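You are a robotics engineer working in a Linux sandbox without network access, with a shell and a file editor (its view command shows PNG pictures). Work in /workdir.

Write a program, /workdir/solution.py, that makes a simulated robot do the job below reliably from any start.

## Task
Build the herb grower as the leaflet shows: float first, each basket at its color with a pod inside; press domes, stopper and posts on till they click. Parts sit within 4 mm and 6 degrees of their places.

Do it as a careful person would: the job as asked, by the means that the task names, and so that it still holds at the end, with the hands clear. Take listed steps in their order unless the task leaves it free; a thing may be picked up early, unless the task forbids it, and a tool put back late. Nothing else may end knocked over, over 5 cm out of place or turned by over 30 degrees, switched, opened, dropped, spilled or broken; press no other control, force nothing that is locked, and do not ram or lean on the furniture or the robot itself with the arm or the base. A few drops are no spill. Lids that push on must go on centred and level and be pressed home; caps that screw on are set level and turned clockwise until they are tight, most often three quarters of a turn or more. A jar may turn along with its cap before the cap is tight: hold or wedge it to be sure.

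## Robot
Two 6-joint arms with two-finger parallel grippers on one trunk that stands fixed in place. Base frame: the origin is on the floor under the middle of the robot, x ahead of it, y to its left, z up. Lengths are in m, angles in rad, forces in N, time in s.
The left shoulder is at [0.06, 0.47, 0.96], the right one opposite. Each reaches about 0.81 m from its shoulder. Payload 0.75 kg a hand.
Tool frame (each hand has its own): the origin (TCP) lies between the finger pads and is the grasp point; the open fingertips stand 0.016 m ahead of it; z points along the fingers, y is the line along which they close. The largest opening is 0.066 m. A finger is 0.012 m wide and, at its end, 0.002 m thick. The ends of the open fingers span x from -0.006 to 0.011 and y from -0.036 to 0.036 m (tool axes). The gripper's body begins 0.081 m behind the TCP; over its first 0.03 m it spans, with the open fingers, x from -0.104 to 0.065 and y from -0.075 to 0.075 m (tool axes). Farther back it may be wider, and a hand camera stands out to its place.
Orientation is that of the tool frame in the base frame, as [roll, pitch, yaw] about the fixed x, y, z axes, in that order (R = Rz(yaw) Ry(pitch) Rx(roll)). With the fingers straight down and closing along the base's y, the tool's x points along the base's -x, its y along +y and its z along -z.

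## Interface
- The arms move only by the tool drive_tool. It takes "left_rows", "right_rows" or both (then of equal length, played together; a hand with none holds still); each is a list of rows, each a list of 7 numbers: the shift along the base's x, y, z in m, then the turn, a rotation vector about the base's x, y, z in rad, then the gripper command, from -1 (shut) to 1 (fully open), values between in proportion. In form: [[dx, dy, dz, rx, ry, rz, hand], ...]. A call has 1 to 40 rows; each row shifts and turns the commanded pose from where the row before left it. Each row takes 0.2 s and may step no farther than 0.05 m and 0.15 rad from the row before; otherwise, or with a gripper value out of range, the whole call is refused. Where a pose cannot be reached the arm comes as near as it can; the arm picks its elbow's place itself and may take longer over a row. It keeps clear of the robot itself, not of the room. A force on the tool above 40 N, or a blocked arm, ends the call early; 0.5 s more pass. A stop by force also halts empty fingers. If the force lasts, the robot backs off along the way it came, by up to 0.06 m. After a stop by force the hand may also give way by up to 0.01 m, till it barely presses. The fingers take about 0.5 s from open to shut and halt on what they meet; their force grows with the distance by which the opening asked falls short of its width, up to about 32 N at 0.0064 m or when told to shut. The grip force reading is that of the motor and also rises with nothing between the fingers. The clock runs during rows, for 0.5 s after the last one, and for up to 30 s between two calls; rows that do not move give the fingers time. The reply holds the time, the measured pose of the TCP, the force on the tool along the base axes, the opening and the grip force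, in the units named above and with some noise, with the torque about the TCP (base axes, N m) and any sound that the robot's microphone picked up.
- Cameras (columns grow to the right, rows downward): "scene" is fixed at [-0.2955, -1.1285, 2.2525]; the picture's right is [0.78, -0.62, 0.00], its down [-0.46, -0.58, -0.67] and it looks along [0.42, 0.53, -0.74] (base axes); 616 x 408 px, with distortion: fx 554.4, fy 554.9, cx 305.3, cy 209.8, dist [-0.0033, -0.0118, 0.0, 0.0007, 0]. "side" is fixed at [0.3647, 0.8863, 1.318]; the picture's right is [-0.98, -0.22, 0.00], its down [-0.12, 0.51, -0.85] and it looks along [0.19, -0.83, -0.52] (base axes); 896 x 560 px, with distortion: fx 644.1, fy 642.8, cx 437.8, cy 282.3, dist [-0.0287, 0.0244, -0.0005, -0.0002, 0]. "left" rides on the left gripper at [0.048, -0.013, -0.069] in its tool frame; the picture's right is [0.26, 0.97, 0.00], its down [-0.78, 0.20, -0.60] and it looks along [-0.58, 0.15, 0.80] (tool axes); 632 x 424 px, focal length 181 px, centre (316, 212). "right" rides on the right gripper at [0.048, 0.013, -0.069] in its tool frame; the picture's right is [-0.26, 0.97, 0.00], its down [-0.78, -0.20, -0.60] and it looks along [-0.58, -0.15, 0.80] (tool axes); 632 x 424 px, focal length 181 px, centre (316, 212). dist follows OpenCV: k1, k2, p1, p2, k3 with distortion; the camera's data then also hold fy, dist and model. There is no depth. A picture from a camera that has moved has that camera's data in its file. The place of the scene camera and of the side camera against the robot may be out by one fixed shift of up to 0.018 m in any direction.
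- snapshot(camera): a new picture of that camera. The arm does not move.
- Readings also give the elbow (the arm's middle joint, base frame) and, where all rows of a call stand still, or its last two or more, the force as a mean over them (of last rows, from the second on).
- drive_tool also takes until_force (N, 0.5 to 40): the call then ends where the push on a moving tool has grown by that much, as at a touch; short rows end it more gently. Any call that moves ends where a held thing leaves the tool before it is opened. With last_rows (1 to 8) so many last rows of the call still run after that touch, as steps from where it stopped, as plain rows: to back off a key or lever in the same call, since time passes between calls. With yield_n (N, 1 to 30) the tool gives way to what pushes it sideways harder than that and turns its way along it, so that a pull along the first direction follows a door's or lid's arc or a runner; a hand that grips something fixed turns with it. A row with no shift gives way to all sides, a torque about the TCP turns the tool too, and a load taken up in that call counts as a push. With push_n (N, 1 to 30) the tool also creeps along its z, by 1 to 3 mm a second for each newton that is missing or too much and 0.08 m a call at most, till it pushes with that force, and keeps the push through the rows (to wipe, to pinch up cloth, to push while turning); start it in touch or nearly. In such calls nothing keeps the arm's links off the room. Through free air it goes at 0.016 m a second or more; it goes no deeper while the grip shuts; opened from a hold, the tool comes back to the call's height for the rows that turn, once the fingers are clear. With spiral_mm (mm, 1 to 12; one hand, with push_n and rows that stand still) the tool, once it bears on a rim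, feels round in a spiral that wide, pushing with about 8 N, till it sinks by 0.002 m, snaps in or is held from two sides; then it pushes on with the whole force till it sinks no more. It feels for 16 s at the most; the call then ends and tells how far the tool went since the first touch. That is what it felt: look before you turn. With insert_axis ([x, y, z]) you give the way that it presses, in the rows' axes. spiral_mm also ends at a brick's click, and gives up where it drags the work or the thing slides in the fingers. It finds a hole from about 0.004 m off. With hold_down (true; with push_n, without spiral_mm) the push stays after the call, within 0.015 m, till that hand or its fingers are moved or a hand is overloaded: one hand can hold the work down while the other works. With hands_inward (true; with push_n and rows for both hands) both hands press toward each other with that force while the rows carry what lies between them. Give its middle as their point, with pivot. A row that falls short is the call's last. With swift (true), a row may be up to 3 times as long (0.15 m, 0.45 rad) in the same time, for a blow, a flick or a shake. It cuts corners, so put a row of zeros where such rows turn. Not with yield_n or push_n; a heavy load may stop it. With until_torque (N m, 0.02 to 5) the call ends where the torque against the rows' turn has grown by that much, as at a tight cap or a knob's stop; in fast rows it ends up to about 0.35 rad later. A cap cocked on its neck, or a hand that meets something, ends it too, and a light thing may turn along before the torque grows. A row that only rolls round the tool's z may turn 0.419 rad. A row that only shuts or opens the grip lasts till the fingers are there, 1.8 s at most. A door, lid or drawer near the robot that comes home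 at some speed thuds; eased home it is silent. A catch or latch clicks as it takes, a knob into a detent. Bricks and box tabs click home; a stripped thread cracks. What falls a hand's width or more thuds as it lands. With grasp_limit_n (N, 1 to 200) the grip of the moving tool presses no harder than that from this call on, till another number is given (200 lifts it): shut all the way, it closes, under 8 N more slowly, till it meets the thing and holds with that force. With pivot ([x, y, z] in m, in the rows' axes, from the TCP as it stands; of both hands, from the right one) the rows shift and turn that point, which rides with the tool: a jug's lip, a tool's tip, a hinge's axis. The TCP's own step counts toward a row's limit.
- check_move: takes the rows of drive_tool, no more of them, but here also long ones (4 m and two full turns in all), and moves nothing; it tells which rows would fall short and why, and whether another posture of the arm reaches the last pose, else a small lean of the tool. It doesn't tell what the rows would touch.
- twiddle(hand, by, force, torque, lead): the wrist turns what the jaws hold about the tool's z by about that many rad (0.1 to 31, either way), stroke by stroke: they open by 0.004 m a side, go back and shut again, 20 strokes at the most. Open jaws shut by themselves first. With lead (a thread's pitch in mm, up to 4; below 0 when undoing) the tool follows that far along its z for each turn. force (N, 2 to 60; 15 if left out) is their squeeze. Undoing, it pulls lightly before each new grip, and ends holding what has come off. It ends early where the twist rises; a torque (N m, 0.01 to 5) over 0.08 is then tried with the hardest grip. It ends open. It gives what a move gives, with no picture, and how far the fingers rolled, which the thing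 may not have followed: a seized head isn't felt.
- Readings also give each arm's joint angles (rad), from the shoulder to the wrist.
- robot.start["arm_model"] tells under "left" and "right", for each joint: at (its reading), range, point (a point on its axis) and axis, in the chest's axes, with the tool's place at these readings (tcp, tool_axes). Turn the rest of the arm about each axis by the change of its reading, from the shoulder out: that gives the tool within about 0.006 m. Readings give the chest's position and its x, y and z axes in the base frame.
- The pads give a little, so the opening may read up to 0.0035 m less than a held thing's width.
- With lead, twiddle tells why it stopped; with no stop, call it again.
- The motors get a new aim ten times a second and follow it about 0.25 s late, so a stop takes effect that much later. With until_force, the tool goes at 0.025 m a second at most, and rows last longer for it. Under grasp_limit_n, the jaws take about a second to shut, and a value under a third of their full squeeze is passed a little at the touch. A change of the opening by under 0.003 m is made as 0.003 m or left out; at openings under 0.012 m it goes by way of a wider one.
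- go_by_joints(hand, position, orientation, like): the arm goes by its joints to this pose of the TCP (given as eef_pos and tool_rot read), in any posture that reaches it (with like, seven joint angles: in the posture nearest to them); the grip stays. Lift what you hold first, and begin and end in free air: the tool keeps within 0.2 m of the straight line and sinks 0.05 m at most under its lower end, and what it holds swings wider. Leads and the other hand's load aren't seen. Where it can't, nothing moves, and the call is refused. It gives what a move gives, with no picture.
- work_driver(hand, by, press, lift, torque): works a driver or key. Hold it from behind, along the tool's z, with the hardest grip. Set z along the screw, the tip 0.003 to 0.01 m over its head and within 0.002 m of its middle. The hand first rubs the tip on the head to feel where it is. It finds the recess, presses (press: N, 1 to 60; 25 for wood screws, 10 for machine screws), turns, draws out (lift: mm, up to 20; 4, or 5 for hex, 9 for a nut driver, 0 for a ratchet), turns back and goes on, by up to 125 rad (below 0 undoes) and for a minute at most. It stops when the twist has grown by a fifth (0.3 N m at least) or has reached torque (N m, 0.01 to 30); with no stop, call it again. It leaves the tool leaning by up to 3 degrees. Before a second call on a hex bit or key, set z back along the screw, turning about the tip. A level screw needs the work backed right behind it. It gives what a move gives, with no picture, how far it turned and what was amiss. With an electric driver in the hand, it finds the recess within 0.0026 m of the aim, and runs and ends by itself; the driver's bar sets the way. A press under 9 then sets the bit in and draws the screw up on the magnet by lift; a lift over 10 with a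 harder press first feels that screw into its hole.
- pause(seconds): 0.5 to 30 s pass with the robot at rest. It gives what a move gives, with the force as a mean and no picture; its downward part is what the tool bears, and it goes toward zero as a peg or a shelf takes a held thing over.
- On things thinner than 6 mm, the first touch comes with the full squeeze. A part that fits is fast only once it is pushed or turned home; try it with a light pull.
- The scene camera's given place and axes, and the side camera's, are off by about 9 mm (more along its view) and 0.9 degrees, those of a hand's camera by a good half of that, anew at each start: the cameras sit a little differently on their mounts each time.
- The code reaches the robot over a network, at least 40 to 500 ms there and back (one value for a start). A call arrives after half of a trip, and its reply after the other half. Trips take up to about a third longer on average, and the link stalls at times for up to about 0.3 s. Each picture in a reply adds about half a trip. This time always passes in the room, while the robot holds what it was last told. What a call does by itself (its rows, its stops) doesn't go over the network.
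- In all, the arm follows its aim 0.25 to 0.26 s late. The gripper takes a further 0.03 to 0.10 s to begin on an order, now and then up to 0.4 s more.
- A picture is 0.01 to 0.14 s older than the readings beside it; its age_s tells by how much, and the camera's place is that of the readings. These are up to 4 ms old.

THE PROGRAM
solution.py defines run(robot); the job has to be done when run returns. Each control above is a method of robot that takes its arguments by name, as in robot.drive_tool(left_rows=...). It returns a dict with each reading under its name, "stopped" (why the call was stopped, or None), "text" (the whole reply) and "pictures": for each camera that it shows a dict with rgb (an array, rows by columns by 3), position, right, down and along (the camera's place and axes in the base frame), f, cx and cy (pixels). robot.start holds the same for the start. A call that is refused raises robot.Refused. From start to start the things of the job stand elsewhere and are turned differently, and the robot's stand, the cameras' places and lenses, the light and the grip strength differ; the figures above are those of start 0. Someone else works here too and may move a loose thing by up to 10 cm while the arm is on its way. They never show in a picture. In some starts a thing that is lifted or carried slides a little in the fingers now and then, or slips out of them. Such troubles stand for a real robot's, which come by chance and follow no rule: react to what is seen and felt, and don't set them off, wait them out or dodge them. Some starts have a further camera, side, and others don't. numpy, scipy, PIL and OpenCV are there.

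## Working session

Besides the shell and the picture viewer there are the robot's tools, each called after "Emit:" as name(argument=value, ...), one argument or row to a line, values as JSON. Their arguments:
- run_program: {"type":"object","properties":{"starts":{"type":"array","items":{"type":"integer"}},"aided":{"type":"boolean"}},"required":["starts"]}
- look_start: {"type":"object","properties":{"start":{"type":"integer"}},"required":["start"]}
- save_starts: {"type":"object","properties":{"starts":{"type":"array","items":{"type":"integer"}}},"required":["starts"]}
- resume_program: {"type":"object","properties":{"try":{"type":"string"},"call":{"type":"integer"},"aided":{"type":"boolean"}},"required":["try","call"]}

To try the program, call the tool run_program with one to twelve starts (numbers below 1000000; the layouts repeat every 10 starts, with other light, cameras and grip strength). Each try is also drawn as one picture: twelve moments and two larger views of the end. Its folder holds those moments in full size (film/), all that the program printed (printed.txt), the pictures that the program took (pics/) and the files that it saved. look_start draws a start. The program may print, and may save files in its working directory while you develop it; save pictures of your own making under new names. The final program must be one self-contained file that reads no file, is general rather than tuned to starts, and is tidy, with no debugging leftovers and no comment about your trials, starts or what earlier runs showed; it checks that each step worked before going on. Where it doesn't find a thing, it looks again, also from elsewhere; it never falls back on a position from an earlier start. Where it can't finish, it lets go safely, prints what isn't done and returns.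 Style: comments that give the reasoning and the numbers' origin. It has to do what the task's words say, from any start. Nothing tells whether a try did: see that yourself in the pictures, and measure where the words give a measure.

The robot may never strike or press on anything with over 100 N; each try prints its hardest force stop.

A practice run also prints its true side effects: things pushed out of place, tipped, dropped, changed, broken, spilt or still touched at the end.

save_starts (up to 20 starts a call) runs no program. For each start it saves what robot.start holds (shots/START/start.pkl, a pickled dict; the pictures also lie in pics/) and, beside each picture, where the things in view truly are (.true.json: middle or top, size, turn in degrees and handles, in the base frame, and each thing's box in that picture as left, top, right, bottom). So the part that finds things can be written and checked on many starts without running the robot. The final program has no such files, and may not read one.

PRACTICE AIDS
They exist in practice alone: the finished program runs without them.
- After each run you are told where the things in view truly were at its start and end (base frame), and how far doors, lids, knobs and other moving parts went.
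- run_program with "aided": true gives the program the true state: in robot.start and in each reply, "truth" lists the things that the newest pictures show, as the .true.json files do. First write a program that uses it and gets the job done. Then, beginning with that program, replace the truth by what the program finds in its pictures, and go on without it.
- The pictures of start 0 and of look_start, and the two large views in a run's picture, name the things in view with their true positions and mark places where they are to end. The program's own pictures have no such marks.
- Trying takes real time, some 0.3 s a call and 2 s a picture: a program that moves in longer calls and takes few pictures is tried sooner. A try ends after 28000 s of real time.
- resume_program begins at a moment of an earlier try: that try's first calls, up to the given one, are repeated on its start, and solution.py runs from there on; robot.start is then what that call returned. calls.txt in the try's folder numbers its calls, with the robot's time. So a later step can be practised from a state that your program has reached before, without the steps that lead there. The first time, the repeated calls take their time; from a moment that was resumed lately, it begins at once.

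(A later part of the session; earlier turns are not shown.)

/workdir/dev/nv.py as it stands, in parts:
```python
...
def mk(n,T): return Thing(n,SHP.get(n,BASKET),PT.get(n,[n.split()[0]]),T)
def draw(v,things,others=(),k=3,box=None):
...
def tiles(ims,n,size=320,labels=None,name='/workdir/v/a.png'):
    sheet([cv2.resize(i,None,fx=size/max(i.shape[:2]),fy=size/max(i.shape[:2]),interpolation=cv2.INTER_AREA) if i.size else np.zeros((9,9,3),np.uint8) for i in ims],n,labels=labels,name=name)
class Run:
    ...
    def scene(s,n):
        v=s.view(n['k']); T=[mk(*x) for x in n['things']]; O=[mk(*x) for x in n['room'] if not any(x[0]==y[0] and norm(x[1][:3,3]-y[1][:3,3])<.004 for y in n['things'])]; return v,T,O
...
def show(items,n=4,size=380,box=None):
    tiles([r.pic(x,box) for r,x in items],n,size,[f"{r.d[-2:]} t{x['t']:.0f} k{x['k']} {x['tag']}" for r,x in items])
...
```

Emit:
run_program(
  starts=[320,321,322,323,324,325,326,327,328,329,333,334],
  aided=true,
)

```text
start 320: the program ran to its end; ended at 2139 s after 1035 calls; force stops 0; side effects: none; picture: runs/018_start320/film.png
truly, at the start (base frame, m): stoneware trough middle [0.559, 0.074, 0.773], turned 27.0 degrees; level float middle [0.561, -0.13, 0.79], turned -98.0 degrees; planting deck middle [0.571, 0.437, 0.761], turned 0.0 degrees; green seed basket middle [0.665, -0.387, 0.769], turned -19.0 degrees; peat pod middle [0.457, -0.257, 0.771], turned -90.0 degrees; purple seed basket middle [0.457, -0.327, 0.781], turned -90.0 degrees; peat pod middle [0.533, -0.257, 0.771], turned -90.0 degrees; yellow seed basket middle [0.769, -0.345, 0.758], turned -129.0 degrees; peat pod middle [0.581, -0.26, 0.771], turned 80.0 degrees; red seed basket middle [0.533, -0.327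, 0.781], turned -90.0 degrees; peat pod middle [0.685, -0.257, 0.771], turned -90.0 degrees; lamp bar middle [0.571, 0.33, 0.768], turned 0.0 degrees; humidity dome middle [0.457, -0.19, 0.764], turned -90.0 degrees; humidity dome middle [0.533, -0.19, 0.764], turned -90.0 degrees; humidity dome middle [0.609, -0.19, 0.764], turned -90.0 degrees; humidity dome middle [0.719, -0.176, 0.764], turned 108.0 degrees
truly, at the end (base frame, m): stoneware trough middle [0.498, 0.13, 0.773], turned 26.0 degrees; level float middle [0.581, 0.194, 0.79], turned -29.0 degrees; planting deck middle [0.499, 0.13, 0.807], turned 26.0 degrees; green seed basket middle [0.407, 0.092, 0.801], turned -163.0 degrees; peat pod middle [0.407, 0.093, 0.8], turned 127.0 degrees; purple seed basket middle [0.453, 0.116, 0.801], turned 130.0 degrees; peat pod middle [0.453, 0.115, 0.8], turned 128.0 degrees; yellow seed basket middle [0.5, 0.139, 0.801], turned -133.0 degrees; peat pod middle [0.501, 0.138, 0.8], turned 127.0 degrees; red seed basket middle [0.546, 0.162, 0.801], turned 27.0 degrees; peat pod middle [0.546, 0.162, 0.8], turned -82.0 degrees; lamp bar middle [0.5, 0.13, 0.938], turned 26.0 degrees; humidity dome middle [0.407, 0.092, 0.834], turned 114.0 degrees; humidity dome middle [0.453, 0.116, 0.834], turned -110.0 degrees; humidity dome middle [0.5, 0.139, 0.834], turned -111.0 degrees; humidity dome middle [0.546, 0.162, 0.834], turned 159.0 degrees

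start 321: the program ran to its end; ended at 2804 s after 1236 calls; force stops 0; side effects: none; picture: runs/018_start321/film.png
truly, at the start (base frame, m): stoneware trough middle [0.497, 0.064, 0.773], turned -37.0 degrees; level float middle [0.62, -0.147, 0.79], turned 109.0 degrees; planting deck middle [0.571, 0.437, 0.761], turned 0.0 degrees; green seed basket middle [0.609, -0.347, 0.781], turned -90.0 degrees; peat pod middle [0.412, -0.271, 0.771], turned -2.0 degrees; purple seed basket middle [0.457, -0.347, 0.781], turned -90.0 degrees; peat pod middle [0.496, -0.291, 0.771], turned -178.0 degrees; yellow seed basket middle [0.685, -0.347, 0.781], turned -90.0 degrees; peat pod middle [0.609, -0.277, 0.771], turned -90.0 degrees; red seed basket middle [0.533, -0.347, 0.781], turned -90.0 degrees; peat pod middle [0.724, -0.28, 0.771], turned 167.0 degrees; lamp bar middle [0.571, 0.33, 0.768], turned 0.0 degrees; humidity dome middle [0.457, -0.21, 0.764], turned -90.0 degrees; humidity dome middle [0.533, -0.21, 0.764], turned -90.0 degrees; humidity dome middle [0.609, -0.21, 0.764], turned -90.0 degrees; humidity dome middle [0.685, -0.21, 0.764], turned -90.0 degrees
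truly, at the end (base frame, m): stoneware trough middle [0.48, 0.097, 0.773], turned -94.0 degrees; level float middle [0.496, -0.007, 0.79], turned 131.0 degrees; planting deck middle [0.48, 0.097, 0.807], turned -94.0 degrees; green seed basket middle [0.497, 0.195, 0.801], turned -168.0 degrees; peat pod middle [0.496, 0.195, 0.8], turned 119.0 degrees; purple seed basket middle [0.492, 0.143, 0.801], turned 131.0 degrees; peat pod middle [0.491, 0.142, 0.8], turned -46.0 degrees; yellow seed basket middle [0.487, 0.092, 0.801], turned 12.0 degrees; peat pod middle [0.487, 0.091, 0.8], turned 173.0 degrees; red seed basket middle [0.484, 0.039, 0.801], turned 63.0 degrees; peat pod middle [0.484, 0.039, 0.8], turned -147.0 degrees; lamp bar middle [0.481, 0.097, 0.938], turned -95.0 degrees; humidity dome middle [0.497, 0.195, 0.834], turned -11.0 degrees; humidity dome middle [0.492, 0.143, 0.834], turned 153.0 degrees; humidity dome middle [0.487, 0.092, 0.834], turned -2.0 degrees; humidity dome middle [0.484, 0.039, 0.834], turned -53.0 degrees

start 322: the program ran to its end; ended at 1868 s after 963 calls; force stops 3, the hardest at 46 N; side effects: none; picture: runs/018_start322/film.png
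truly, at the start (base frame, m): stoneware trough middle [0.572, 0.001, 0.773], turned -133.0 degrees; level float middle [0.649, -0.194, 0.79], turned 100.0 degrees; planting deck middle [0.623, 0.389, 0.761], turned 1.0 degrees; green seed basket middle [0.659, -0.397, 0.781], turned -90.0 degrees; peat pod middle [0.535, -0.359, 0.772], turned -82.0 degrees; purple seed basket middle [0.418, -0.379, 0.754], turned 96.0 degrees; peat pod middle [0.583, -0.327, 0.771], turned -90.0 degrees; yellow seed basket middle [0.735, -0.397, 0.781], turned -90.0 degrees; peat pod middle [0.627, -0.319, 0.771], turned -7.0 degrees; red seed basket middle [0.583, -0.397, 0.781], turned -90.0 degrees; peat pod middle [0.761, -0.341, 0.771], turned 155.0 degrees; lamp bar middle [0.626, 0.282, 0.768], turned 1.0 degrees; humidity dome middle [0.501, -0.282, 0.764], turned 17.0 degrees; humidity dome middle [0.583, -0.26, 0.764], turned -90.0 degrees; humidity dome middle [0.659, -0.26, 0.764], turned -90.0 degrees; humidity dome middle [0.736, -0.283, 0.764], turned -160.0 degrees
truly, at the end (base frame, m): stoneware trough middle [0.47, 0.031, 0.773], turned -110.0 degrees; level float middle [0.456, -0.074, 0.79], turned 129.0 degrees; planting deck middle [0.471, 0.032, 0.807], turned -110.0 degrees; green seed basket middle [0.513, 0.124, 0.801], turned -5.0 degrees; peat pod middle [0.513, 0.124, 0.8], turned 71.0 degrees; purple seed basket middle [0.495, 0.075, 0.801], turned -2.0 degrees; peat pod middle [0.496, 0.075, 0.8], turned 33.0 degrees; yellow seed basket middle [0.478, 0.024, 0.801], turned -65.0 degrees; peat pod middle [0.479, 0.024, 0.8], turned 65.0 degrees; red seed basket middle [0.46, -0.024, 0.801], turned -89.0 degrees; peat pod middle [0.461, -0.024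, 0.8], turned 150.0 degrees; lamp bar middle [0.47, 0.03, 0.938], turned -110.0 degrees; humidity dome middle [0.513, 0.124, 0.834], turned 148.0 degrees; humidity dome middle [0.495, 0.075, 0.834], turned 8.0 degrees; humidity dome middle [0.478, 0.024, 0.834], turned 25.0 degrees; humidity dome middle [0.46, -0.024, 0.834], turned -97.0 degrees

start 323: the program ran to its end; ended at 3090 s after 1475 calls; force stops 0; side effects: none; picture: runs/018_start323/film.png
truly, at the start (base frame, m): stoneware trough middle [0.491, 0.167, 0.773], turned -140.0 degrees; level float middle [0.612, -0.057, 0.79], turned -86.0 degrees; planting deck middle [0.521, 0.537, 0.761], turned 0.0 degrees; green seed basket middle [0.587, -0.251, 0.781], turned -86.0 degrees; peat pod middle [0.385, -0.19, 0.771], turned 175.0 degrees; purple seed basket middle [0.436, -0.261, 0.781], turned -86.0 degrees; peat pod middle [0.452, -0.134, 0.771], turned -7.0 degrees; yellow seed basket middle [0.663, -0.245, 0.781], turned -86.0 degrees; peat pod middle [0.582, -0.181, 0.771], turned -86.0 degrees; red seed basket middle [0.511, -0.256, 0.781], turned -86.0 degrees; peat pod middle [0.658, -0.176, 0.771], turned -86.0 degrees; lamp bar middle [0.521, 0.43, 0.768], turned 0.0 degrees; humidity dome middle [0.38, -0.122, 0.764], turned -41.0 degrees; humidity dome middle [0.502, -0.119, 0.764], turned -86.0 degrees; humidity dome middle [0.559, -0.093, 0.764], turned 167.0 degrees; humidity dome middle [0.653, -0.109, 0.764], turned -86.0 degrees
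truly, at the end (base frame, m): stoneware trough middle [0.49, 0.169, 0.773], turned -140.0 degrees; level float middle [0.427, 0.085, 0.79], turned -72.0 degrees; planting deck middle [0.491, 0.168, 0.807], turned -140.0 degrees; green seed basket middle [0.572, 0.225, 0.801], turned -153.0 degrees; peat pod middle [0.573, 0.224, 0.8], turned -3.0 degrees; purple seed basket middle [0.532, 0.192, 0.801], turned -14.0 degrees; peat pod middle [0.532, 0.193, 0.8], turned 37.0 degrees; yellow seed basket middle [0.493, 0.16, 0.801], turned -38.0 degrees; peat pod middle [0.493, 0.161, 0.8], turned 21.0 degrees; red seed basket middle [0.453, 0.126, 0.801], turned -32.0 degrees; peat pod middle [0.453, 0.127, 0.8], turned -34.0 degrees; lamp bar middle [0.489, 0.167, 0.938], turned -139.0 degrees; humidity dome middle [0.572, 0.225, 0.834], turned 62.0 degrees; humidity dome middle [0.532, 0.192, 0.834], turned -5.0 degrees; humidity dome middle [0.493, 0.16, 0.834], turned -71.0 degrees; humidity dome middle [0.453, 0.126, 0.834], turned 25.0 degrees

start 324: the program ran to its end; ended at 2335 s after 1022 calls; force stops 0; side effects: none; picture: runs/018_start324/film.png
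truly, at the start (base frame, m): stoneware trough middle [0.538, 0.169, 0.773], turned -151.0 degrees; level float middle [0.591, -0.038, 0.79], turned -111.0 degrees; planting deck middle [0.571, 0.537, 0.761], turned 0.0 degrees; green seed basket middle [0.609, -0.247, 0.781], turned -90.0 degrees; peat pod middle [0.422, -0.195, 0.771], turned 45.0 degrees; purple seed basket middle [0.457, -0.247, 0.781], turned -90.0 degrees; peat pod middle [0.533, -0.177, 0.771], turned -90.0 degrees; yellow seed basket middle [0.78, -0.281, 0.757], turned -113.0 degrees; peat pod middle [0.585, -0.188, 0.771], turned -7.0 degrees; red seed basket middle [0.533, -0.247, 0.781], turned -90.0 degrees; peat pod middle [0.685, -0.177, 0.771], turned -90.0 degrees; lamp bar middle [0.571, 0.43, 0.768], turned 0.0 degrees; humidity dome middle [0.4, -0.114, 0.762], turned -161.0 degrees; humidity dome middle [0.553, -0.092, 0.764], turned 6.0 degrees; humidity dome middle [0.609, -0.11, 0.764], turned -90.0 degrees; humidity dome middle [0.685, -0.11, 0.764], turned -90.0 degrees
truly, at the end (base frame, m): stoneware trough middle [0.475, 0.146, 0.773], turned -154.0 degrees; level float middle [0.391, 0.082, 0.79], turned -84.0 degrees; planting deck middle [0.474, 0.146, 0.807], turned -154.0 degrees; green seed basket middle [0.567, 0.181, 0.801], turned 80.0 degrees; peat pod middle [0.566, 0.181, 0.8], turned -33.0 degrees; purple seed basket middle [0.52, 0.159, 0.801], turned -139.0 degrees; peat pod middle [0.519, 0.159, 0.8], turned 101.0 degrees; yellow seed basket middle [0.473, 0.137, 0.801], turned 151.0 degrees; peat pod middle [0.474, 0.138, 0.8], turned 127.0 degrees; red seed basket middle [0.426, 0.115, 0.801], turned 132.0 degrees; peat pod middle [0.426,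 0.115, 0.8], turned 77.0 degrees; lamp bar middle [0.571, 0.43, 0.768], turned 0.0 degrees; humidity dome middle [0.567, 0.181, 0.834], turned -100.0 degrees; humidity dome middle [0.52, 0.159, 0.834], turned -19.0 degrees; humidity dome middle [0.473, 0.137, 0.834], turned 3.0 degrees; humidity dome middle [0.426, 0.115, 0.834], turned -49.0 degrees
Stopped because the trough is not in its place. Not done: post, lamp bar.

start 325: the program ran to its end; ended at 2171 s after 1118 calls; force stops 0; side effects: none; picture: runs/018_start325/film.png
truly, at the start (base frame, m): stoneware trough middle [0.591, 0.194, 0.773], turned -157.0 degrees; level float middle [0.65, -0.06, 0.79], turned -90.0 degrees; planting deck middle [0.571, 0.537, 0.761], turned 0.0 degrees; green seed basket middle [0.613, -0.252, 0.781], turned -90.0 degrees; peat pod middle [0.488, -0.181, 0.771], turned 48.0 degrees; purple seed basket middle [0.461, -0.252, 0.781], turned -90.0 degrees; peat pod middle [0.537, -0.182, 0.771], turned -90.0 degrees; yellow seed basket middle [0.689, -0.252, 0.781], turned -90.0 degrees; peat pod middle [0.613, -0.182, 0.771], turned -90.0 degrees; red seed basket middle [0.537, -0.252, 0.781], turned -90.0 degrees; peat pod middle [0.689, -0.182, 0.771], turned -90.0 degrees; lamp bar middle [0.571, 0.43, 0.768], turned 0.0 degrees; humidity dome middle [0.427, -0.083, 0.764], turned -67.0 degrees; humidity dome middle [0.536, -0.115, 0.764], turned -90.0 degrees; humidity dome middle [0.612, -0.115, 0.764], turned -90.0 degrees; humidity dome middle [0.688, -0.115, 0.764], turned -90.0 degrees
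truly, at the end (base frame, m): stoneware trough middle [0.52, 0.225, 0.773], turned -141.0 degrees; level float middle [0.455, 0.142, 0.79], turned -49.0 degrees; planting deck middle [0.52, 0.225, 0.807], turned -141.0 degrees; green seed basket middle [0.604, 0.282, 0.801], turned 38.0 degrees; peat pod middle [0.604, 0.282, 0.8], turned -149.0 degrees; purple seed basket middle [0.564, 0.249, 0.801], turned -37.0 degrees; peat pod middle [0.564, 0.249, 0.8], turned 36.0 degrees; yellow seed basket middle [0.523, 0.216, 0.801], turned -38.0 degrees; peat pod middle [0.523, 0.215, 0.8], turned -47.0 degrees; red seed basket middle [0.482, 0.182, 0.801], turned -34.0 degrees; peat pod middle [0.483, 0.182, 0.8], turned -44.0 degrees; lamp bar middle [0.522, 0.224, 0.938], turned -141.0 degrees; humidity dome middle [0.604, 0.282, 0.834], turned 9.0 degrees; humidity dome middle [0.564, 0.249, 0.834], turned -66.0 degrees; humidity dome middle [0.523, 0.216, 0.834], turned 18.0 degrees; humidity dome middle [0.482, 0.182, 0.834], turned -60.0 degrees

start 326: the program ran to its end; ended at 2100 s after 982 calls; force stops 0; side effects: none; picture: runs/018_start326/film.png
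truly, at the start (base frame, m): stoneware trough middle [0.551, 0.208, 0.773], turned -131.0 degrees; level float middle [0.558, -0.005, 0.79], turned 153.0 degrees; planting deck middle [0.52, 0.589, 0.761], turned 4.0 degrees; green seed basket middle [0.563, -0.203, 0.781], turned -89.0 degrees; peat pod middle [0.383, -0.147, 0.771], turned 168.0 degrees; purple seed basket middle [0.411, -0.205, 0.781], turned -89.0 degrees; peat pod middle [0.486, -0.134, 0.771], turned -89.0 degrees; yellow seed basket middle [0.639, -0.202, 0.781], turned -89.0 degrees; peat pod middle [0.562, -0.133, 0.771], turned -89.0 degrees; red seed basket middle [0.487, -0.204, 0.781], turned -89.0 degrees; peat pod middle [0.638, -0.132, 0.771], turned -89.0 degrees; lamp bar middle [0.527, 0.482, 0.768], turned 4.0 degrees; humidity dome middle [0.38, -0.08, 0.764], turned -129.0 degrees; humidity dome middle [0.485, -0.067, 0.764], turned -89.0 degrees; humidity dome middle [0.561, -0.066, 0.764], turned -89.0 degrees; humidity dome middle [0.653, -0.034, 0.764], turned 32.0 degrees
truly, at the end (base frame, m): stoneware trough middle [0.55, 0.21, 0.773], turned -131.0 degrees; level float middle [0.5, 0.117, 0.79], turned -153.0 degrees; planting deck middle [0.55, 0.209, 0.807], turned -131.0 degrees; green seed basket middle [0.623, 0.279, 0.801], turned -144.0 degrees; peat pod middle [0.622, 0.279, 0.8], turned 87.0 degrees; purple seed basket middle [0.587, 0.24, 0.801], turned -24.0 degrees; peat pod middle [0.587, 0.241, 0.8], turned 103.0 degrees; yellow seed basket middle [0.554, 0.2, 0.801], turned -21.0 degrees; peat pod middle [0.553, 0.2, 0.8], turned 169.0 degrees; red seed basket middle [0.519, 0.16, 0.801], turned -26.0 degrees; peat pod middle [0.52, 0.16,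 0.8], turned -33.0 degrees; lamp bar middle [0.55, 0.207, 0.938], turned -131.0 degrees; humidity dome middle [0.623, 0.279, 0.834], turned -58.0 degrees; humidity dome middle [0.587, 0.24, 0.834], turned -104.0 degrees; humidity dome middle [0.554, 0.2, 0.834], turned -53.0 degrees; humidity dome middle [0.519, 0.16, 0.834], turned 79.0 degrees

start 327: the program ran to its end; ended at 2067 s after 994 calls; force stops 0; side effects: none; picture: runs/018_start327/film.png
truly, at the start (base frame, m): stoneware trough middle [0.502, 0.202, 0.773], turned -26.0 degrees; level float middle [0.562, 0.067, 0.753], turned 27.0 degrees; planting deck middle [0.522, 0.588, 0.761], turned 1.0 degrees; green seed basket middle [0.559, -0.202, 0.781], turned -90.0 degrees; peat pod middle [0.409, -0.056, 0.771], turned 96.0 degrees; purple seed basket middle [0.407, -0.201, 0.781], turned -90.0 degrees; peat pod middle [0.457, -0.121, 0.771], turned 44.0 degrees; yellow seed basket middle [0.727, -0.263, 0.757], turned -116.0 degrees; peat pod middle [0.511, -0.125, 0.771], turned -130.0 degrees; red seed basket middle [0.483, -0.202, 0.781], turned -90.0 degrees; peat pod middle [0.668, -0.141, 0.771], turned -116.0 degrees; lamp bar middle [0.524, 0.481, 0.768], turned 1.0 degrees; humidity dome middle [0.349, -0.073, 0.762], turned -15.0 degrees; humidity dome middle [0.484, -0.065, 0.764], turned -90.0 degrees; humidity dome middle [0.56, -0.065, 0.764], turned -90.0 degrees; humidity dome middle [0.661, -0.036, 0.764], turned -170.0 degrees
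truly, at the end (base frame, m): stoneware trough middle [0.501, 0.202, 0.773], turned -26.0 degrees; level float middle [0.604, 0.177, 0.79], turned -98.0 degrees; planting deck middle [0.501, 0.203, 0.807], turned -26.0 degrees; green seed basket middle [0.416, 0.254, 0.801], turned 80.0 degrees; peat pod middle [0.461, 0.231, 0.8], turned -110.0 degrees; purple seed basket middle [0.462, 0.231, 0.801], turned 77.0 degrees; peat pod middle [0.417, 0.254, 0.8], turned -161.0 degrees; yellow seed basket middle [0.509, 0.208, 0.801], turned 117.0 degrees; peat pod middle [0.509, 0.207, 0.8], turned 27.0 degrees; red seed basket middle [0.556, 0.186, 0.801], turned -160.0 degrees; peat pod middle [0.556, 0.186, 0.8], turned 140.0 degrees; lamp bar middle [0.502, 0.203, 0.938], turned -25.0 degrees; humidity dome middle [0.416, 0.254, 0.834], turned -42.0 degrees; humidity dome middle [0.462, 0.231, 0.834], turned 60.0 degrees; humidity dome middle [0.509, 0.208, 0.834], turned 60.0 degrees; humidity dome middle [0.556, 0.186, 0.834], turned 129.0 degrees

start 328: the program ran to its end; ended at 2033 s after 850 calls; force stops 0; side effects: none; picture: runs/018_start328/film.png
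truly, at the start (base frame, m): stoneware trough middle [0.55, 0.199, 0.773], turned -175.0 degrees; level float middle [0.564, 0.014, 0.79], turned -10.0 degrees; planting deck middle [0.521, 0.587, 0.761], turned 0.0 degrees; green seed basket middle [0.559, -0.197, 0.781], turned -90.0 degrees; peat pod middle [0.407, -0.127, 0.771], turned -90.0 degrees; purple seed basket middle [0.407, -0.197, 0.781], turned -90.0 degrees; peat pod middle [0.516, -0.128, 0.771], turned -79.0 degrees; yellow seed basket middle [0.685, -0.279, 0.758], turned 5.0 degrees; peat pod middle [0.559, -0.127, 0.771], turned -90.0 degrees; red seed basket middle [0.483, -0.197, 0.781], turned -90.0 degrees; peat pod middle [0.626, -0.154, 0.771], turned 151.0 degrees; lamp bar middle [0.521, 0.48, 0.768], turned 0.0 degrees; humidity dome middle [0.393, -0.064, 0.764], turned 32.0 degrees; humidity dome middle [0.483, -0.06, 0.764], turned -90.0 degrees; humidity dome middle [0.559, -0.06, 0.764], turned -90.0 degrees; humidity dome middle [0.634, -0.08, 0.764], turned 18.0 degrees
truly, at the end (base frame, m): stoneware trough middle [0.549, 0.199, 0.773], turned -175.0 degrees; level float middle [0.448, 0.167, 0.79], turned 0.0 degrees; planting deck middle [0.55, 0.199, 0.807], turned -175.0 degrees; green seed basket middle [0.651, 0.199, 0.801], turned -72.0 degrees; peat pod middle [0.651, 0.199, 0.8], turned -67.0 degrees; purple seed basket middle [0.599, 0.196, 0.801], turned -41.0 degrees; peat pod middle [0.599, 0.197, 0.8], turned 159.0 degrees; yellow seed basket middle [0.547, 0.19, 0.801], turned 70.0 degrees; peat pod middle [0.547, 0.189, 0.8], turned -93.0 degrees; red seed basket middle [0.495, 0.185, 0.801], turned -68.0 degrees; peat pod middle [0.496, 0.186,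 0.8], turned 166.0 degrees; lamp bar middle [0.551, 0.199, 0.938], turned -175.0 degrees; humidity dome middle [0.651, 0.199, 0.834], turned 58.0 degrees; humidity dome middle [0.599, 0.196, 0.834], turned -60.0 degrees; humidity dome middle [0.547, 0.19, 0.834], turned -88.0 degrees; humidity dome middle [0.495, 0.185, 0.834], turned 20.0 degrees

start 329: the program ran to its end; ended at 1951 s after 924 calls; force stops 0; side effects: none; picture: runs/018_start329/film.png
truly, at the start (base frame, m): stoneware trough middle [0.489, 0.088, 0.773], turned 44.0 degrees; level float middle [0.581, -0.145, 0.79], turned -80.0 degrees; planting deck middle [0.571, 0.437, 0.761], turned 0.0 degrees; green seed basket middle [0.602, -0.355, 0.781], turned -91.0 degrees; peat pod middle [0.451, -0.282, 0.771], turned -91.0 degrees; purple seed basket middle [0.45, -0.352, 0.781], turned -91.0 degrees; peat pod middle [0.527, -0.283, 0.771], turned -91.0 degrees; yellow seed basket middle [0.756, -0.324, 0.758], turned 139.0 degrees; peat pod middle [0.603, -0.285, 0.771], turned -91.0 degrees; red seed basket middle [0.526, -0.353, 0.781], turned -91.0 degrees; peat pod middle [0.714, -0.306, 0.771], turned 128.0 degrees; lamp bar middle [0.571, 0.33, 0.768], turned 0.0 degrees; humidity dome middle [0.467, -0.226, 0.764], turned 161.0 degrees; humidity dome middle [0.529, -0.216, 0.764], turned -91.0 degrees; humidity dome middle [0.605, -0.218, 0.764], turned -91.0 degrees; humidity dome middle [0.681, -0.219, 0.764], turned -91.0 degrees
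truly, at the end (base frame, m): stoneware trough middle [0.479, 0.106, 0.773], turned 31.0 degrees; level float middle [0.556, 0.177, 0.79], turned -67.0 degrees; planting deck middle [0.48, 0.106, 0.807], turned 31.0 degrees; green seed basket middle [0.39, 0.062, 0.801], turned -5.0 degrees; peat pod middle [0.39, 0.061, 0.8], turned -5.0 degrees; purple seed basket middle [0.434, 0.087, 0.801], turned 152.0 degrees; peat pod middle [0.434, 0.086, 0.8], turned 127.0 degrees; yellow seed basket middle [0.479, 0.115, 0.801], turned 47.0 degrees; peat pod middle [0.479, 0.116, 0.8], turned 125.0 degrees; red seed basket middle [0.525, 0.141, 0.801], turned 136.0 degrees; peat pod middle [0.526, 0.141, 0.8], turned -165.0 degrees; lamp bar middle [0.48, 0.106, 0.938], turned 31.0 degrees; humidity dome middle [0.39, 0.062, 0.834], turned -119.0 degrees; humidity dome middle [0.434, 0.087, 0.834], turned 177.0 degrees; humidity dome middle [0.479, 0.115, 0.834], turned 114.0 degrees; humidity dome middle [0.525, 0.141, 0.834], turned -39.0 degrees

start 333: the program ran to its end; ended at 1981 s after 946 calls; force stops 0; side effects: none; picture: runs/018_start333/film.png
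truly, at the start (base frame, m): stoneware trough middle [0.491, 0.167, 0.773], turned -140.0 degrees; level float middle [0.612, -0.057, 0.79], turned -86.0 degrees; planting deck middle [0.521, 0.537, 0.761], turned 0.0 degrees; green seed basket middle [0.587, -0.251, 0.781], turned -86.0 degrees; peat pod middle [0.385, -0.19, 0.771], turned 175.0 degrees; purple seed basket middle [0.436, -0.261, 0.781], turned -86.0 degrees; peat pod middle [0.452, -0.134, 0.771], turned -7.0 degrees; yellow seed basket middle [0.663, -0.245, 0.781], turned -86.0 degrees; peat pod middle [0.582, -0.181, 0.771], turned -86.0 degrees; red seed basket middle [0.511, -0.256, 0.781], turned -86.0 degrees; peat pod middle [0.658, -0.176, 0.771], turned -86.0 degrees; lamp bar middle [0.521, 0.43, 0.768], turned 0.0 degrees; humidity dome middle [0.38, -0.122, 0.764], turned -41.0 degrees; humidity dome middle [0.502, -0.119, 0.764], turned -86.0 degrees; humidity dome middle [0.559, -0.093, 0.764], turned 167.0 degrees; humidity dome middle [0.653, -0.109, 0.764], turned -86.0 degrees
truly, at the end (base frame, m): stoneware trough middle [0.491, 0.168, 0.773], turned -140.0 degrees; level float middle [0.427, 0.085, 0.79], turned -72.0 degrees; planting deck middle [0.491, 0.167, 0.807], turned -140.0 degrees; green seed basket middle [0.573, 0.226, 0.801], turned -149.0 degrees; peat pod middle [0.572, 0.226, 0.8], turned 29.0 degrees; purple seed basket middle [0.534, 0.192, 0.801], turned -35.0 degrees; peat pod middle [0.534, 0.192, 0.8], turned -158.0 degrees; yellow seed basket middle [0.492, 0.157, 0.801], turned -35.0 degrees; peat pod middle [0.492, 0.157, 0.8], turned -33.0 degrees; red seed basket middle [0.453, 0.124, 0.801], turned -39.0 degrees; peat pod middle [0.454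, 0.123, 0.8], turned -47.0 degrees; lamp bar middle [0.491, 0.167, 0.938], turned -139.0 degrees; humidity dome middle [0.573, 0.226, 0.834], turned -36.0 degrees; humidity dome middle [0.534, 0.192, 0.834], turned 28.0 degrees; humidity dome middle [0.492, 0.157, 0.834], turned -156.0 degrees; humidity dome middle [0.453, 0.124, 0.834], turned -53.0 degrees

start 334: the program ran to its end; ended at 2388 s after 976 calls; force stops 0; side effects: none; picture: runs/018_start334/film.png
truly, at the start (base frame, m): stoneware trough middle [0.538, 0.169, 0.773], turned -151.0 degrees; level float middle [0.591, -0.038, 0.79], turned -111.0 degrees; planting deck middle [0.571, 0.537, 0.761], turned 0.0 degrees; green seed basket middle [0.609, -0.247, 0.781], turned -90.0 degrees; peat pod middle [0.422, -0.195, 0.771], turned 45.0 degrees; purple seed basket middle [0.457, -0.247, 0.781], turned -90.0 degrees; peat pod middle [0.533, -0.177, 0.771], turned -90.0 degrees; yellow seed basket middle [0.78, -0.282, 0.757], turned -113.0 degrees; peat pod middle [0.585, -0.188, 0.771], turned -7.0 degrees; red seed basket middle [0.533, -0.247, 0.781], turned -90.0 degrees; peat pod middle [0.685, -0.177, 0.771], turned -90.0 degrees; lamp bar middle [0.571, 0.43, 0.768], turned 0.0 degrees; humidity dome middle [0.4, -0.114, 0.762], turned -161.0 degrees; humidity dome middle [0.553, -0.092, 0.764], turned 6.0 degrees; humidity dome middle [0.609, -0.11, 0.764], turned -90.0 degrees; humidity dome middle [0.685, -0.11, 0.764], turned -90.0 degrees
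truly, at the end (base frame, m): stoneware trough middle [0.537, 0.17, 0.773], turned -150.0 degrees; level float middle [0.458, 0.099, 0.79], turned -78.0 degrees; planting deck middle [0.537, 0.169, 0.807], turned -150.0 degrees; green seed basket middle [0.627, 0.211, 0.801], turned -12.0 degrees; peat pod middle [0.627, 0.211, 0.8], turned -32.0 degrees; purple seed basket middle [0.583, 0.186, 0.801], turned -142.0 degrees; peat pod middle [0.583, 0.185, 0.8], turned 119.0 degrees; yellow seed basket middle [0.538, 0.16, 0.801], turned -173.0 degrees; peat pod middle [0.538, 0.16, 0.8], turned 106.0 degrees; red seed basket middle [0.493, 0.134, 0.801], turned -39.0 degrees; peat pod middle [0.493, 0.133, 0.8], turned -136.0 degrees; lamp bar middle [0.537, 0.17, 0.938], turned -149.0 degrees; humidity dome middle [0.627, 0.211, 0.834], turned -81.0 degrees; humidity dome middle [0.583, 0.186, 0.834], turned -18.0 degrees; humidity dome middle [0.538, 0.16, 0.834], turned 10.0 degrees; humidity dome middle [0.493, 0.134, 0.834], turned 10.0 degrees
```

```bash
cd /workdir; for d in runs/018_*; do echo "$d snaps $(grep -c 'heard: snap' $d/out.txt) thud $(grep -c 'thud' $d/out.txt)"; grep -h "TROUBLE\|lamp off\|sits in its\|passed its limit\|left the tool" $d/out.txt | cut -c1-120 | head -24; done
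```

```text
runs/018_start320 snaps 7 thud 0
143 TROUBLE the trough is not where it was
2135 lamp off [-0.1  0.  -0. ]
runs/018_start321 snaps 7 thud 0
156 TROUBLE the trough is not where it was
996 TROUBLE the fingers did not close well on the pod
1026 TROUBLE the fingers did not close well on the pod
1239 TROUBLE the fingers did not close well on the pod
1272 TROUBLE the fingers did not close well on the pod
1468 TROUBLE the fingers did not close well on the pod
2054 TROUBLE the dome does not go in
2167 TROUBLE the dome is not where it was
2318 TROUBLE the dome does not go in
2799 lamp off [-0.1  1.2 -0. ]
runs/018_start322 snaps 7 thud 0
1145    ! 593 stopped in row 4 (left hand): the force on the tool passed its limit at 40 N (the readings are from after 
1148 TROUBLE the dome does not click
1245 TROUBLE the dome is not where it was
1312    ! 683 stopped in row 12 (right hand): the force on the tool passed its limit at 42 N (the readings are from afte
1315 TROUBLE the dome does not click
1344    ! 701 stopped in row 10 (right hand): the force on the tool passed its limit at 46 N (the readings are from afte
1348 TROUBLE the dome does not click
1863 lamp off [ 1.2  1.3 -0. ]
runs/018_start323 snaps 7 thud 0
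205 TROUBLE the fingers did not close well on the float
449 TROUBLE the fingers did not close well on the purple basket
1297 TROUBLE the fingers did not close well on the pod
1536 TROUBLE the green basket is not in its place
1540 TROUBLE the green basket is not in its place
1544 TROUBLE the trough is not where it was
1589 TROUBLE the green basket is not in its place
1594 TROUBLE the trough is not where it was
1654 TROUBLE the green basket is not in its place
1672 TROUBLE the green basket is not in its place
1675 TROUBLE the trough is not where it was
2216 TROUBLE the stopper does not click
2402 TROUBLE the post does not click
2426 TROUBLE the post does not click
2668 TROUBLE the fingers did not close well on the post
2786    ! 1322 stopped in row 16 (left hand): the held thing left the tool; the commanded pose is now the measured one
2800 TROUBLE the post has slipped out
3026 lamp off [ 2.6  1.1 -0. ]
3059 lamp off [ 2.5  0.4 -0. ]
3085 lamp off [ 1.4  0.8 -0. ]
runs/018_start324 snaps 6 thud 0
2136 TROUBLE the trough is not where it was
2168 TROUBLE the trough is not where it was
2205 TROUBLE the trough is not in its place
2216 TROUBLE the trough is not in its place
2228 TROUBLE the trough is not in its place
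2239 TROUBLE the trough is not in its place
2252 TROUBLE the trough is not in its place
2263 TROUBLE the trough is not in its place
2275 TROUBLE the trough is not in its place
2290 TROUBLE the trough is not in its place
runs/018_start325 snaps 7 thud 0
1851 TROUBLE the stopper does not go in
2147 lamp off [ 1.2  1.6 -0. ]
2167 lamp off [-0.8  0.2 -0. ]
runs/018_start326 snaps 7 thud 0
1799 TROUBLE the stopper does not click
2095 lamp off [-0.5  0.9 -0. ]
runs/018_start327 snaps 7 thud 0
1599 TROUBLE the dome is not where it was
2062 lamp off [-1.2  1.  -0. ]
runs/018_start328 snaps 7 thud 0
2028 lamp off [-1.1  0.2 -0. ]
runs/018_start329 snaps 7 thud 0
1947 lamp off [ 0.2  0.5 -0. ]
runs/018_start333 snaps 7 thud 0
1335 TROUBLE the dome is not where it was
1976 lamp off [ 0.3  0.2 -0. ]
runs/018_start334 snaps 7 thud 0
2312    ! 943 stopped in row 6 (left hand): the held thing left the tool; the commanded pose is now the measured one
2312 TROUBLE the lamp bar has slipped out
2383 lamp off [-0.3 -0.2 -0. ]
```

```bash
cd /workdir && awk '$1>=2075 && $1<=2300' runs/018_start324/out.txt | grep -v "inspect\|backdrop\|held$" | cut -c1-150 | head -90
```

```text
2081 confirm large tray 0.92 1 [-0.3 -0.3 -0.9] [0.  0.  0.2]
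2081 find post False 2.16 0.89 [630.7 367.  748.1] [-0.1  0.  57.3]
2081 pick post left 1.02
2092 confirm post 0.85 0.3 [-0.3 -0.1 -0.1] [ 0.2 -0.1  0.2]
2092   [220] hover
2097 down [ 0.7 -0.4  0.5  2.7 -3.2 -2.5] tilt 10.24
2099 shut post 13.4 14.8 33.2 [ 0.9 -0.5  0.5  4.3 -4.5 -3.2]
2101 in hand post 1 2.34 0.86 -0.91 [-0.1  0.3 -0. ] w 13.4
2101 picked post askew False False -1.4 0.86
2101 place post left True 0.94
2111 in hand post 2 2.33 0.9 -0.43 [-0.1  0.3 -0.1] w 13.4
2111 confirm deck 0.92 1 [ 0.  -0.2  0.1] [ 0.   0.  -0.3]
2111 confirm trough 0.88 1 [ 0.2 -0.7  0. ] [0.  0.  0.5]
2111   [223] line up
2114 above (0, 0) [ 0.6  0.3 23.5  3.2  2.1 -2.9] tilt 9.37
2116 lower 12.0 13.23 [ 0.8  0.5 13.2 -3.3 -2.  -2.3] [0.1, 0.8, 4.1]
2117 lower 4.5 9.78 [ 1.3 -0.1  9.8 -5.5 -5.7 -3.1] [3.2, -2.5, 10.4]
2118 lower 4.5 9.45 [ 1.3 -0.1  9.4 -3.9 -4.5 -3.1] [3.4, -2.7, 9.8]
2120 press 4.8 [-0.5  0.3 -2.3  1.4  1.3  0.6] [3.2, -3.1, 10.6] 13.4
2121 press 9.6 [ -3.3  -2.4  -4.5 -10.7  15.6   4.2] [4.2, -4.5, 19.2] 13.4
2124 press 14.4 [ -6.2  -4.  -12.2 -13.8  36.    9.7] [-0.9, 1.7, 17.5] 13.4
2125 short -3.07 [ -5.1  -4.4  -3.  -19.   33.    7.1]
2136 in hand post 2 1.06 0.65 -1.1 [ -2.4 -10.1  -0.2] w 13.4
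2136 confirm deck 0.38 1 [-2.   2.  -0.3] [-0.  -0.   1.1]
2136   [225] work gone
2136 TROUBLE the trough is not where it was
2149 locate deck 0.58 0.39 lean 7.09 [491.  150.8 817.2] [-53.9 -16.8   7.2]
2149 place post left True 1.42
2168 in hand post 2 1.7 0.81 -3.93 [ 0.1 -9.2  0. ] w 13.4
2168 confirm deck 0.41 1 [-1.4 -2.8 -0.3] [-2.7  3.9 -1.5]
2168   [229] work gone
2168 TROUBLE the trough is not where it was
2186 locate deck 0.65 0.42 lean 6.55 [490.5 149.1 815.4] [-0.6 -1.7 -1.9]
2186 place post left True 1.36
2205 in hand post 2 1.84 0.85 -4.43 [-0.  -9.4  0. ] w 13.4
2205 confirm deck 0.72 1 [ 2.2 -0.7  0.1] [ 2.6 -3.9  0.8]
2205 confirm trough 0.35 1 [ 0.   0.3 -0. ] [ 2.   1.  -0.6]
2205 TROUBLE the trough is not in its place
2208 place post left True 1.37
2216 in hand post 2 1.53 0.72 2.85 [-0.4 -9.6 -0. ] w 13.4
2216 confirm deck 0.65 1 [ 0.9  1.  -0. ] [ 0.3 -1.8  0.4]
2216 confirm trough 0.37 1 [-0.2 -0.4 -0. ] [ 0.6 -1.3 -0.4]
2216 TROUBLE the trough is not in its place
2219 place post left True 1.38
2228 in hand post 2 1.61 0.72 3.09 [-0.2 -9.4  0.1] w 13.4
2228 confirm deck 0.65 1 [ 0.2 -0.1 -0.3] [ 0.1  0.1 -0. ]
2228 confirm trough 0.35 1 [ 0.  -0.6 -0. ] [-1.7 -1.2 -1. ]
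2228 TROUBLE the trough is not in its place
2231 place post left True 1.37
2239 in hand post 2 1.66 0.75 3.08 [-0.2 -9.3  0. ] w 13.4
2239 confirm deck 0.65 1 [ 0.3  0.1 -0.3] [-0.8 -0.3 -0.1]
2239 confirm trough 0.18 1 [-0.2 -0.3 -0. ] [-1.2 -0.7 -0.4]
2239 TROUBLE the trough is not in its place
2242 place post left True 1.36
2252 in hand post 2 1.75 0.77 8.38 [-0.4 -9.7 -0. ] w 13.4
2252 confirm deck 0.62 1 [-0.2  0.  -0.2] [-0.1 -0.1 -0. ]
2252 confirm trough 0.33 1 [ 0.9  0.5 -0. ] [ 1.2  0.1 -0.2]
2252 TROUBLE the trough is not in its place
2254 place post left True 1.39
2263 in hand post 2 1.69 0.76 2.02 [-0.3 -9.4 -0. ] w 13.4
2263 confirm deck 0.63 1 [ 0.3  0.2 -0.2] [-0.5  0.  -0.1]
2263 confirm trough 0.4 1 [ 1.2  0.5 -0. ] [-2.6 -0.6 -0.5]
2263 TROUBLE the trough is not in its place
2266 place post left True 1.37
2275 in hand post 2 1.65 0.72 2.98 [-0.3 -9.3 -0. ] w 13.4
2275 confirm deck 0.66 1 [ 0.6  0.2 -0.2] [-0.7 -0.2 -0. ]
2275 confirm trough 0.32 1 [ 0.1 -0.1 -0. ] [-0.2 -1.3 -0.3]
2275 TROUBLE the trough is not in its place
2278 place post left True 1.37
2290 in hand post 2 1.75 0.77 8.39 [-0.5 -9.8 -0.1] w 13.4
2290 confirm deck 0.65 1 [ 0.2  0.1 -0.1] [-0.2 -0.3 -0. ]
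2290 confirm trough 0.45 1 [-0.1  0.3 -0. ] [-1.2  0.1 -0.8]
2290 TROUBLE the trough is not in its place
2293 seated? post [-0.3  0.4  0.6] 0.28 [-0.1 -0. ]
```

```bash
cd /workdir/dev && python - <<'E'
from nv import *
r=Run('018_start324')
N=[n for n in r.N if 2120<=n['t']<=2295 and n['tag'] in('held','work gone','line up')]
show([(r,n) for n in N[:9]],3,520)
E
```

```text
(no output)
```

View /workdir/v/a.png

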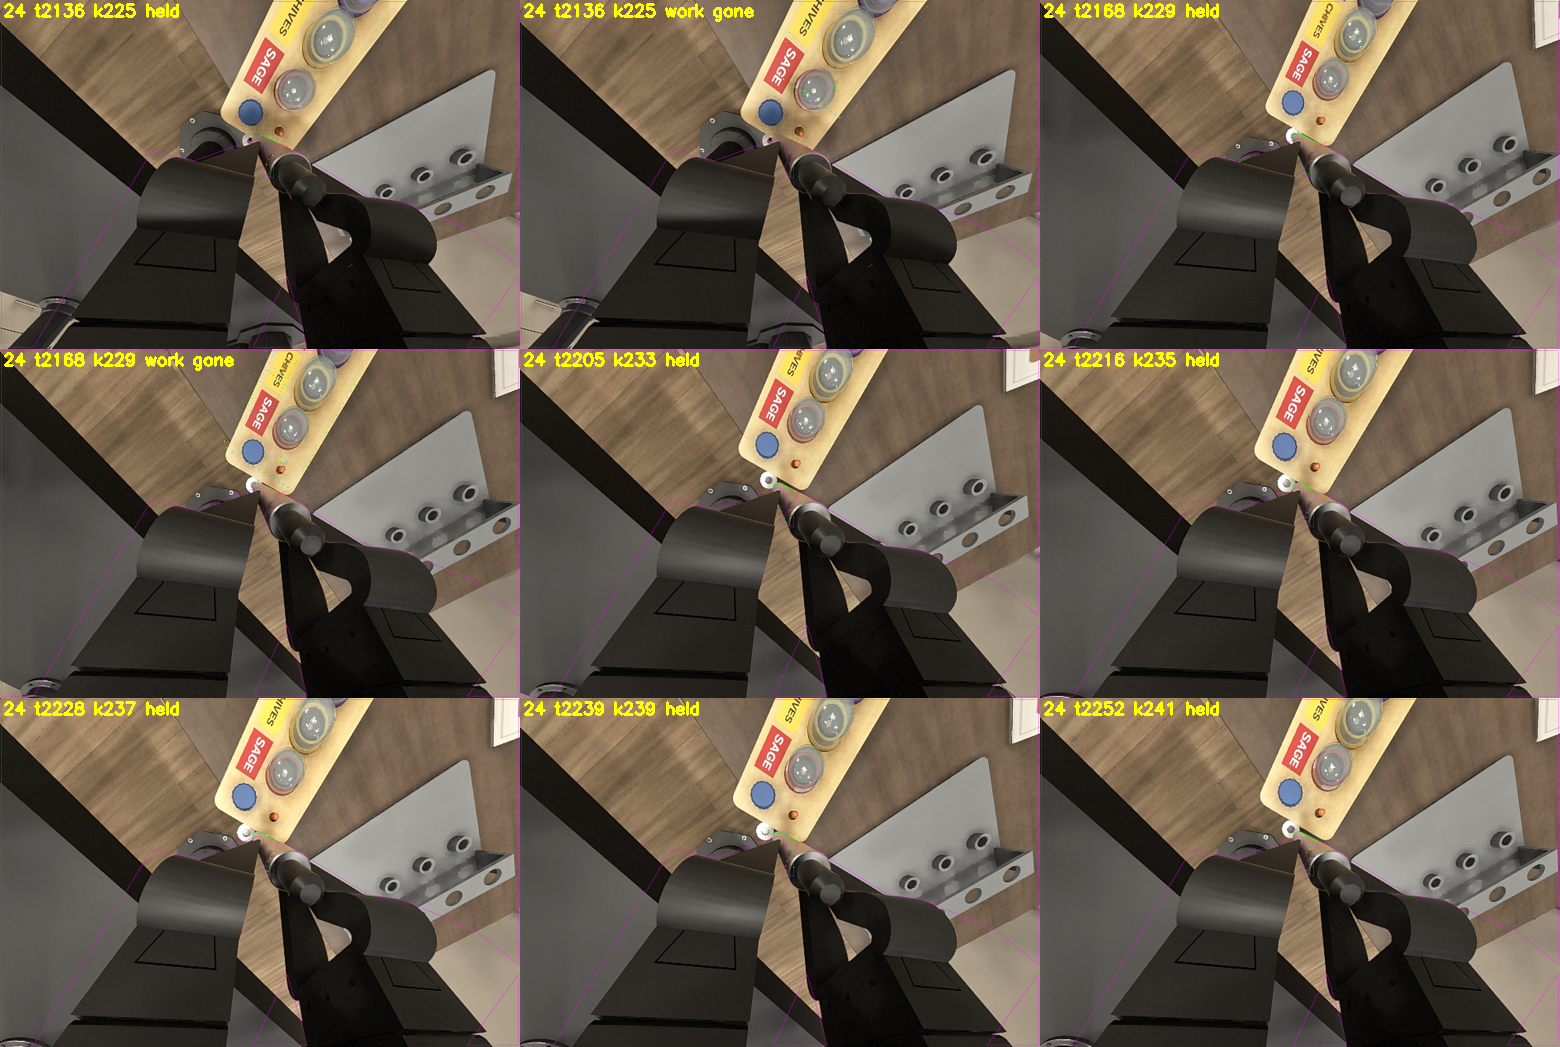

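```bash
cd /workdir/dev && python - <<'E'
from nv import *
r=Run('018_start324')
for k in range(222,235):
    p=r.P[k]; print(k,round(p['read']['time_s']),[ (t['name'][:6],np.round(np.array(t['centre'])*1000).astype(int).tolist(),round(t['tilt'],1)) for t in p['truth'] or [] if t['name'] in('stoneware trough','planting deck')])
for name,kw,rep in r.L:
    if 2112<=rep.get('time_s',0)<=2137 and name=='drive_tool': print(round(rep['time_s'],1),len(kw['left_rows']),np.array(rep['left_eef_pos'])*1000,rep['left_wrist_force'],rep['left_grip_width'], rep['stopped'])
N=[n for n in r.N if 2110<=n['t']<=2190 and n['tag'] in('backdrop','inspect','line up')]
tiles([draw(r.scene(n)[0],[mk(*x) for x in n['room'] if x[0] in('deck',)],r.scene(n)[2]) for n in N[:6]],3,520,[f"{n['t']:.0f} {n['tag']}" for n in N[:6]])
E
```

```text
222 2106 [('stonew', [537, 170, 773], 0), ('planti', [537, 170, 807], 0)]
223 2111 [('stonew', [537, 170, 773], 0), ('planti', [537, 170, 807], 0)]
224 2132 [('stonew', [549, 202, 809], 16), ('planti', [556, 209, 841], 16)]
225 2136 [('stonew', [475, 146, 773], 0), ('planti', [474, 146, 807], 0)]
226 2145 [('stonew', [475, 146, 773], 0), ('planti', [474, 146, 807], 0)]
227 2149 [('stonew', [475, 146, 773], 0), ('planti', [474, 146, 807], 0)]
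228 2163 [('stonew', [475, 146, 773], 0), ('planti', [474, 146, 807], 0)]
229 2168 [('stonew', [475, 146, 773], 0), ('planti', [474, 146, 807], 0)]
230 2178 [('stonew', [475, 146, 773], 0), ('planti', [474, 146, 807], 0)]
231 2186 [('stonew', [475, 146, 773], 0), ('planti', [474, 146, 807], 0)]
232 2199 [('stonew', [475, 146, 773], 0), ('planti', [474, 146, 807], 0)]
233 2205 [('stonew', [475, 146, 773], 0), ('planti', [474, 146, 807], 0)]
234 2212 [('stonew', [475, 146, 773], 0), ('planti', [474, 146, 807], 0)]
2114.0 5 [413.4 105.5 919.5] [14.6, -17.9, 0.2] 0.0134 None
2115.6 4 [413.6 105.8 909.2] [0.1, 0.8, 4.1] 0.0134 None
2117.2 4 [414.1 105.2 905.7] [3.2, -2.5, 10.4] 0.0134 None
2118.5 3 [414.1 105.2 905.4] [3.4, -2.7, 9.8] 0.0134 None
2119.9 3 [413.6 105.5 903.1] [3.2, -3.1, 10.6] 0.0134 None
2121.3 3 [410.8 102.8 901. ] [4.2, -4.5, 19.2] 0.0134 None
2123.7 8 [407.9 101.1 893.4] [-0.9, 1.7, 17.5] 0.0134 None
2125.2 4 [407.7 100.8 893.2] [-4.3, 6.1, -5.6] 0.0134 None
2127.2 6 [412.4 107.9 911.6] [5.9, -2.3, -17.9] 0.0134 None
2131.6 17 [449.2 175.7 960.4] [-0.3, -4.4, 1.6] 0.0134 None
2136.3 17 [372.9 104.9 934.5] [1.7, -2.9, 4.0] 0.0134 None
```

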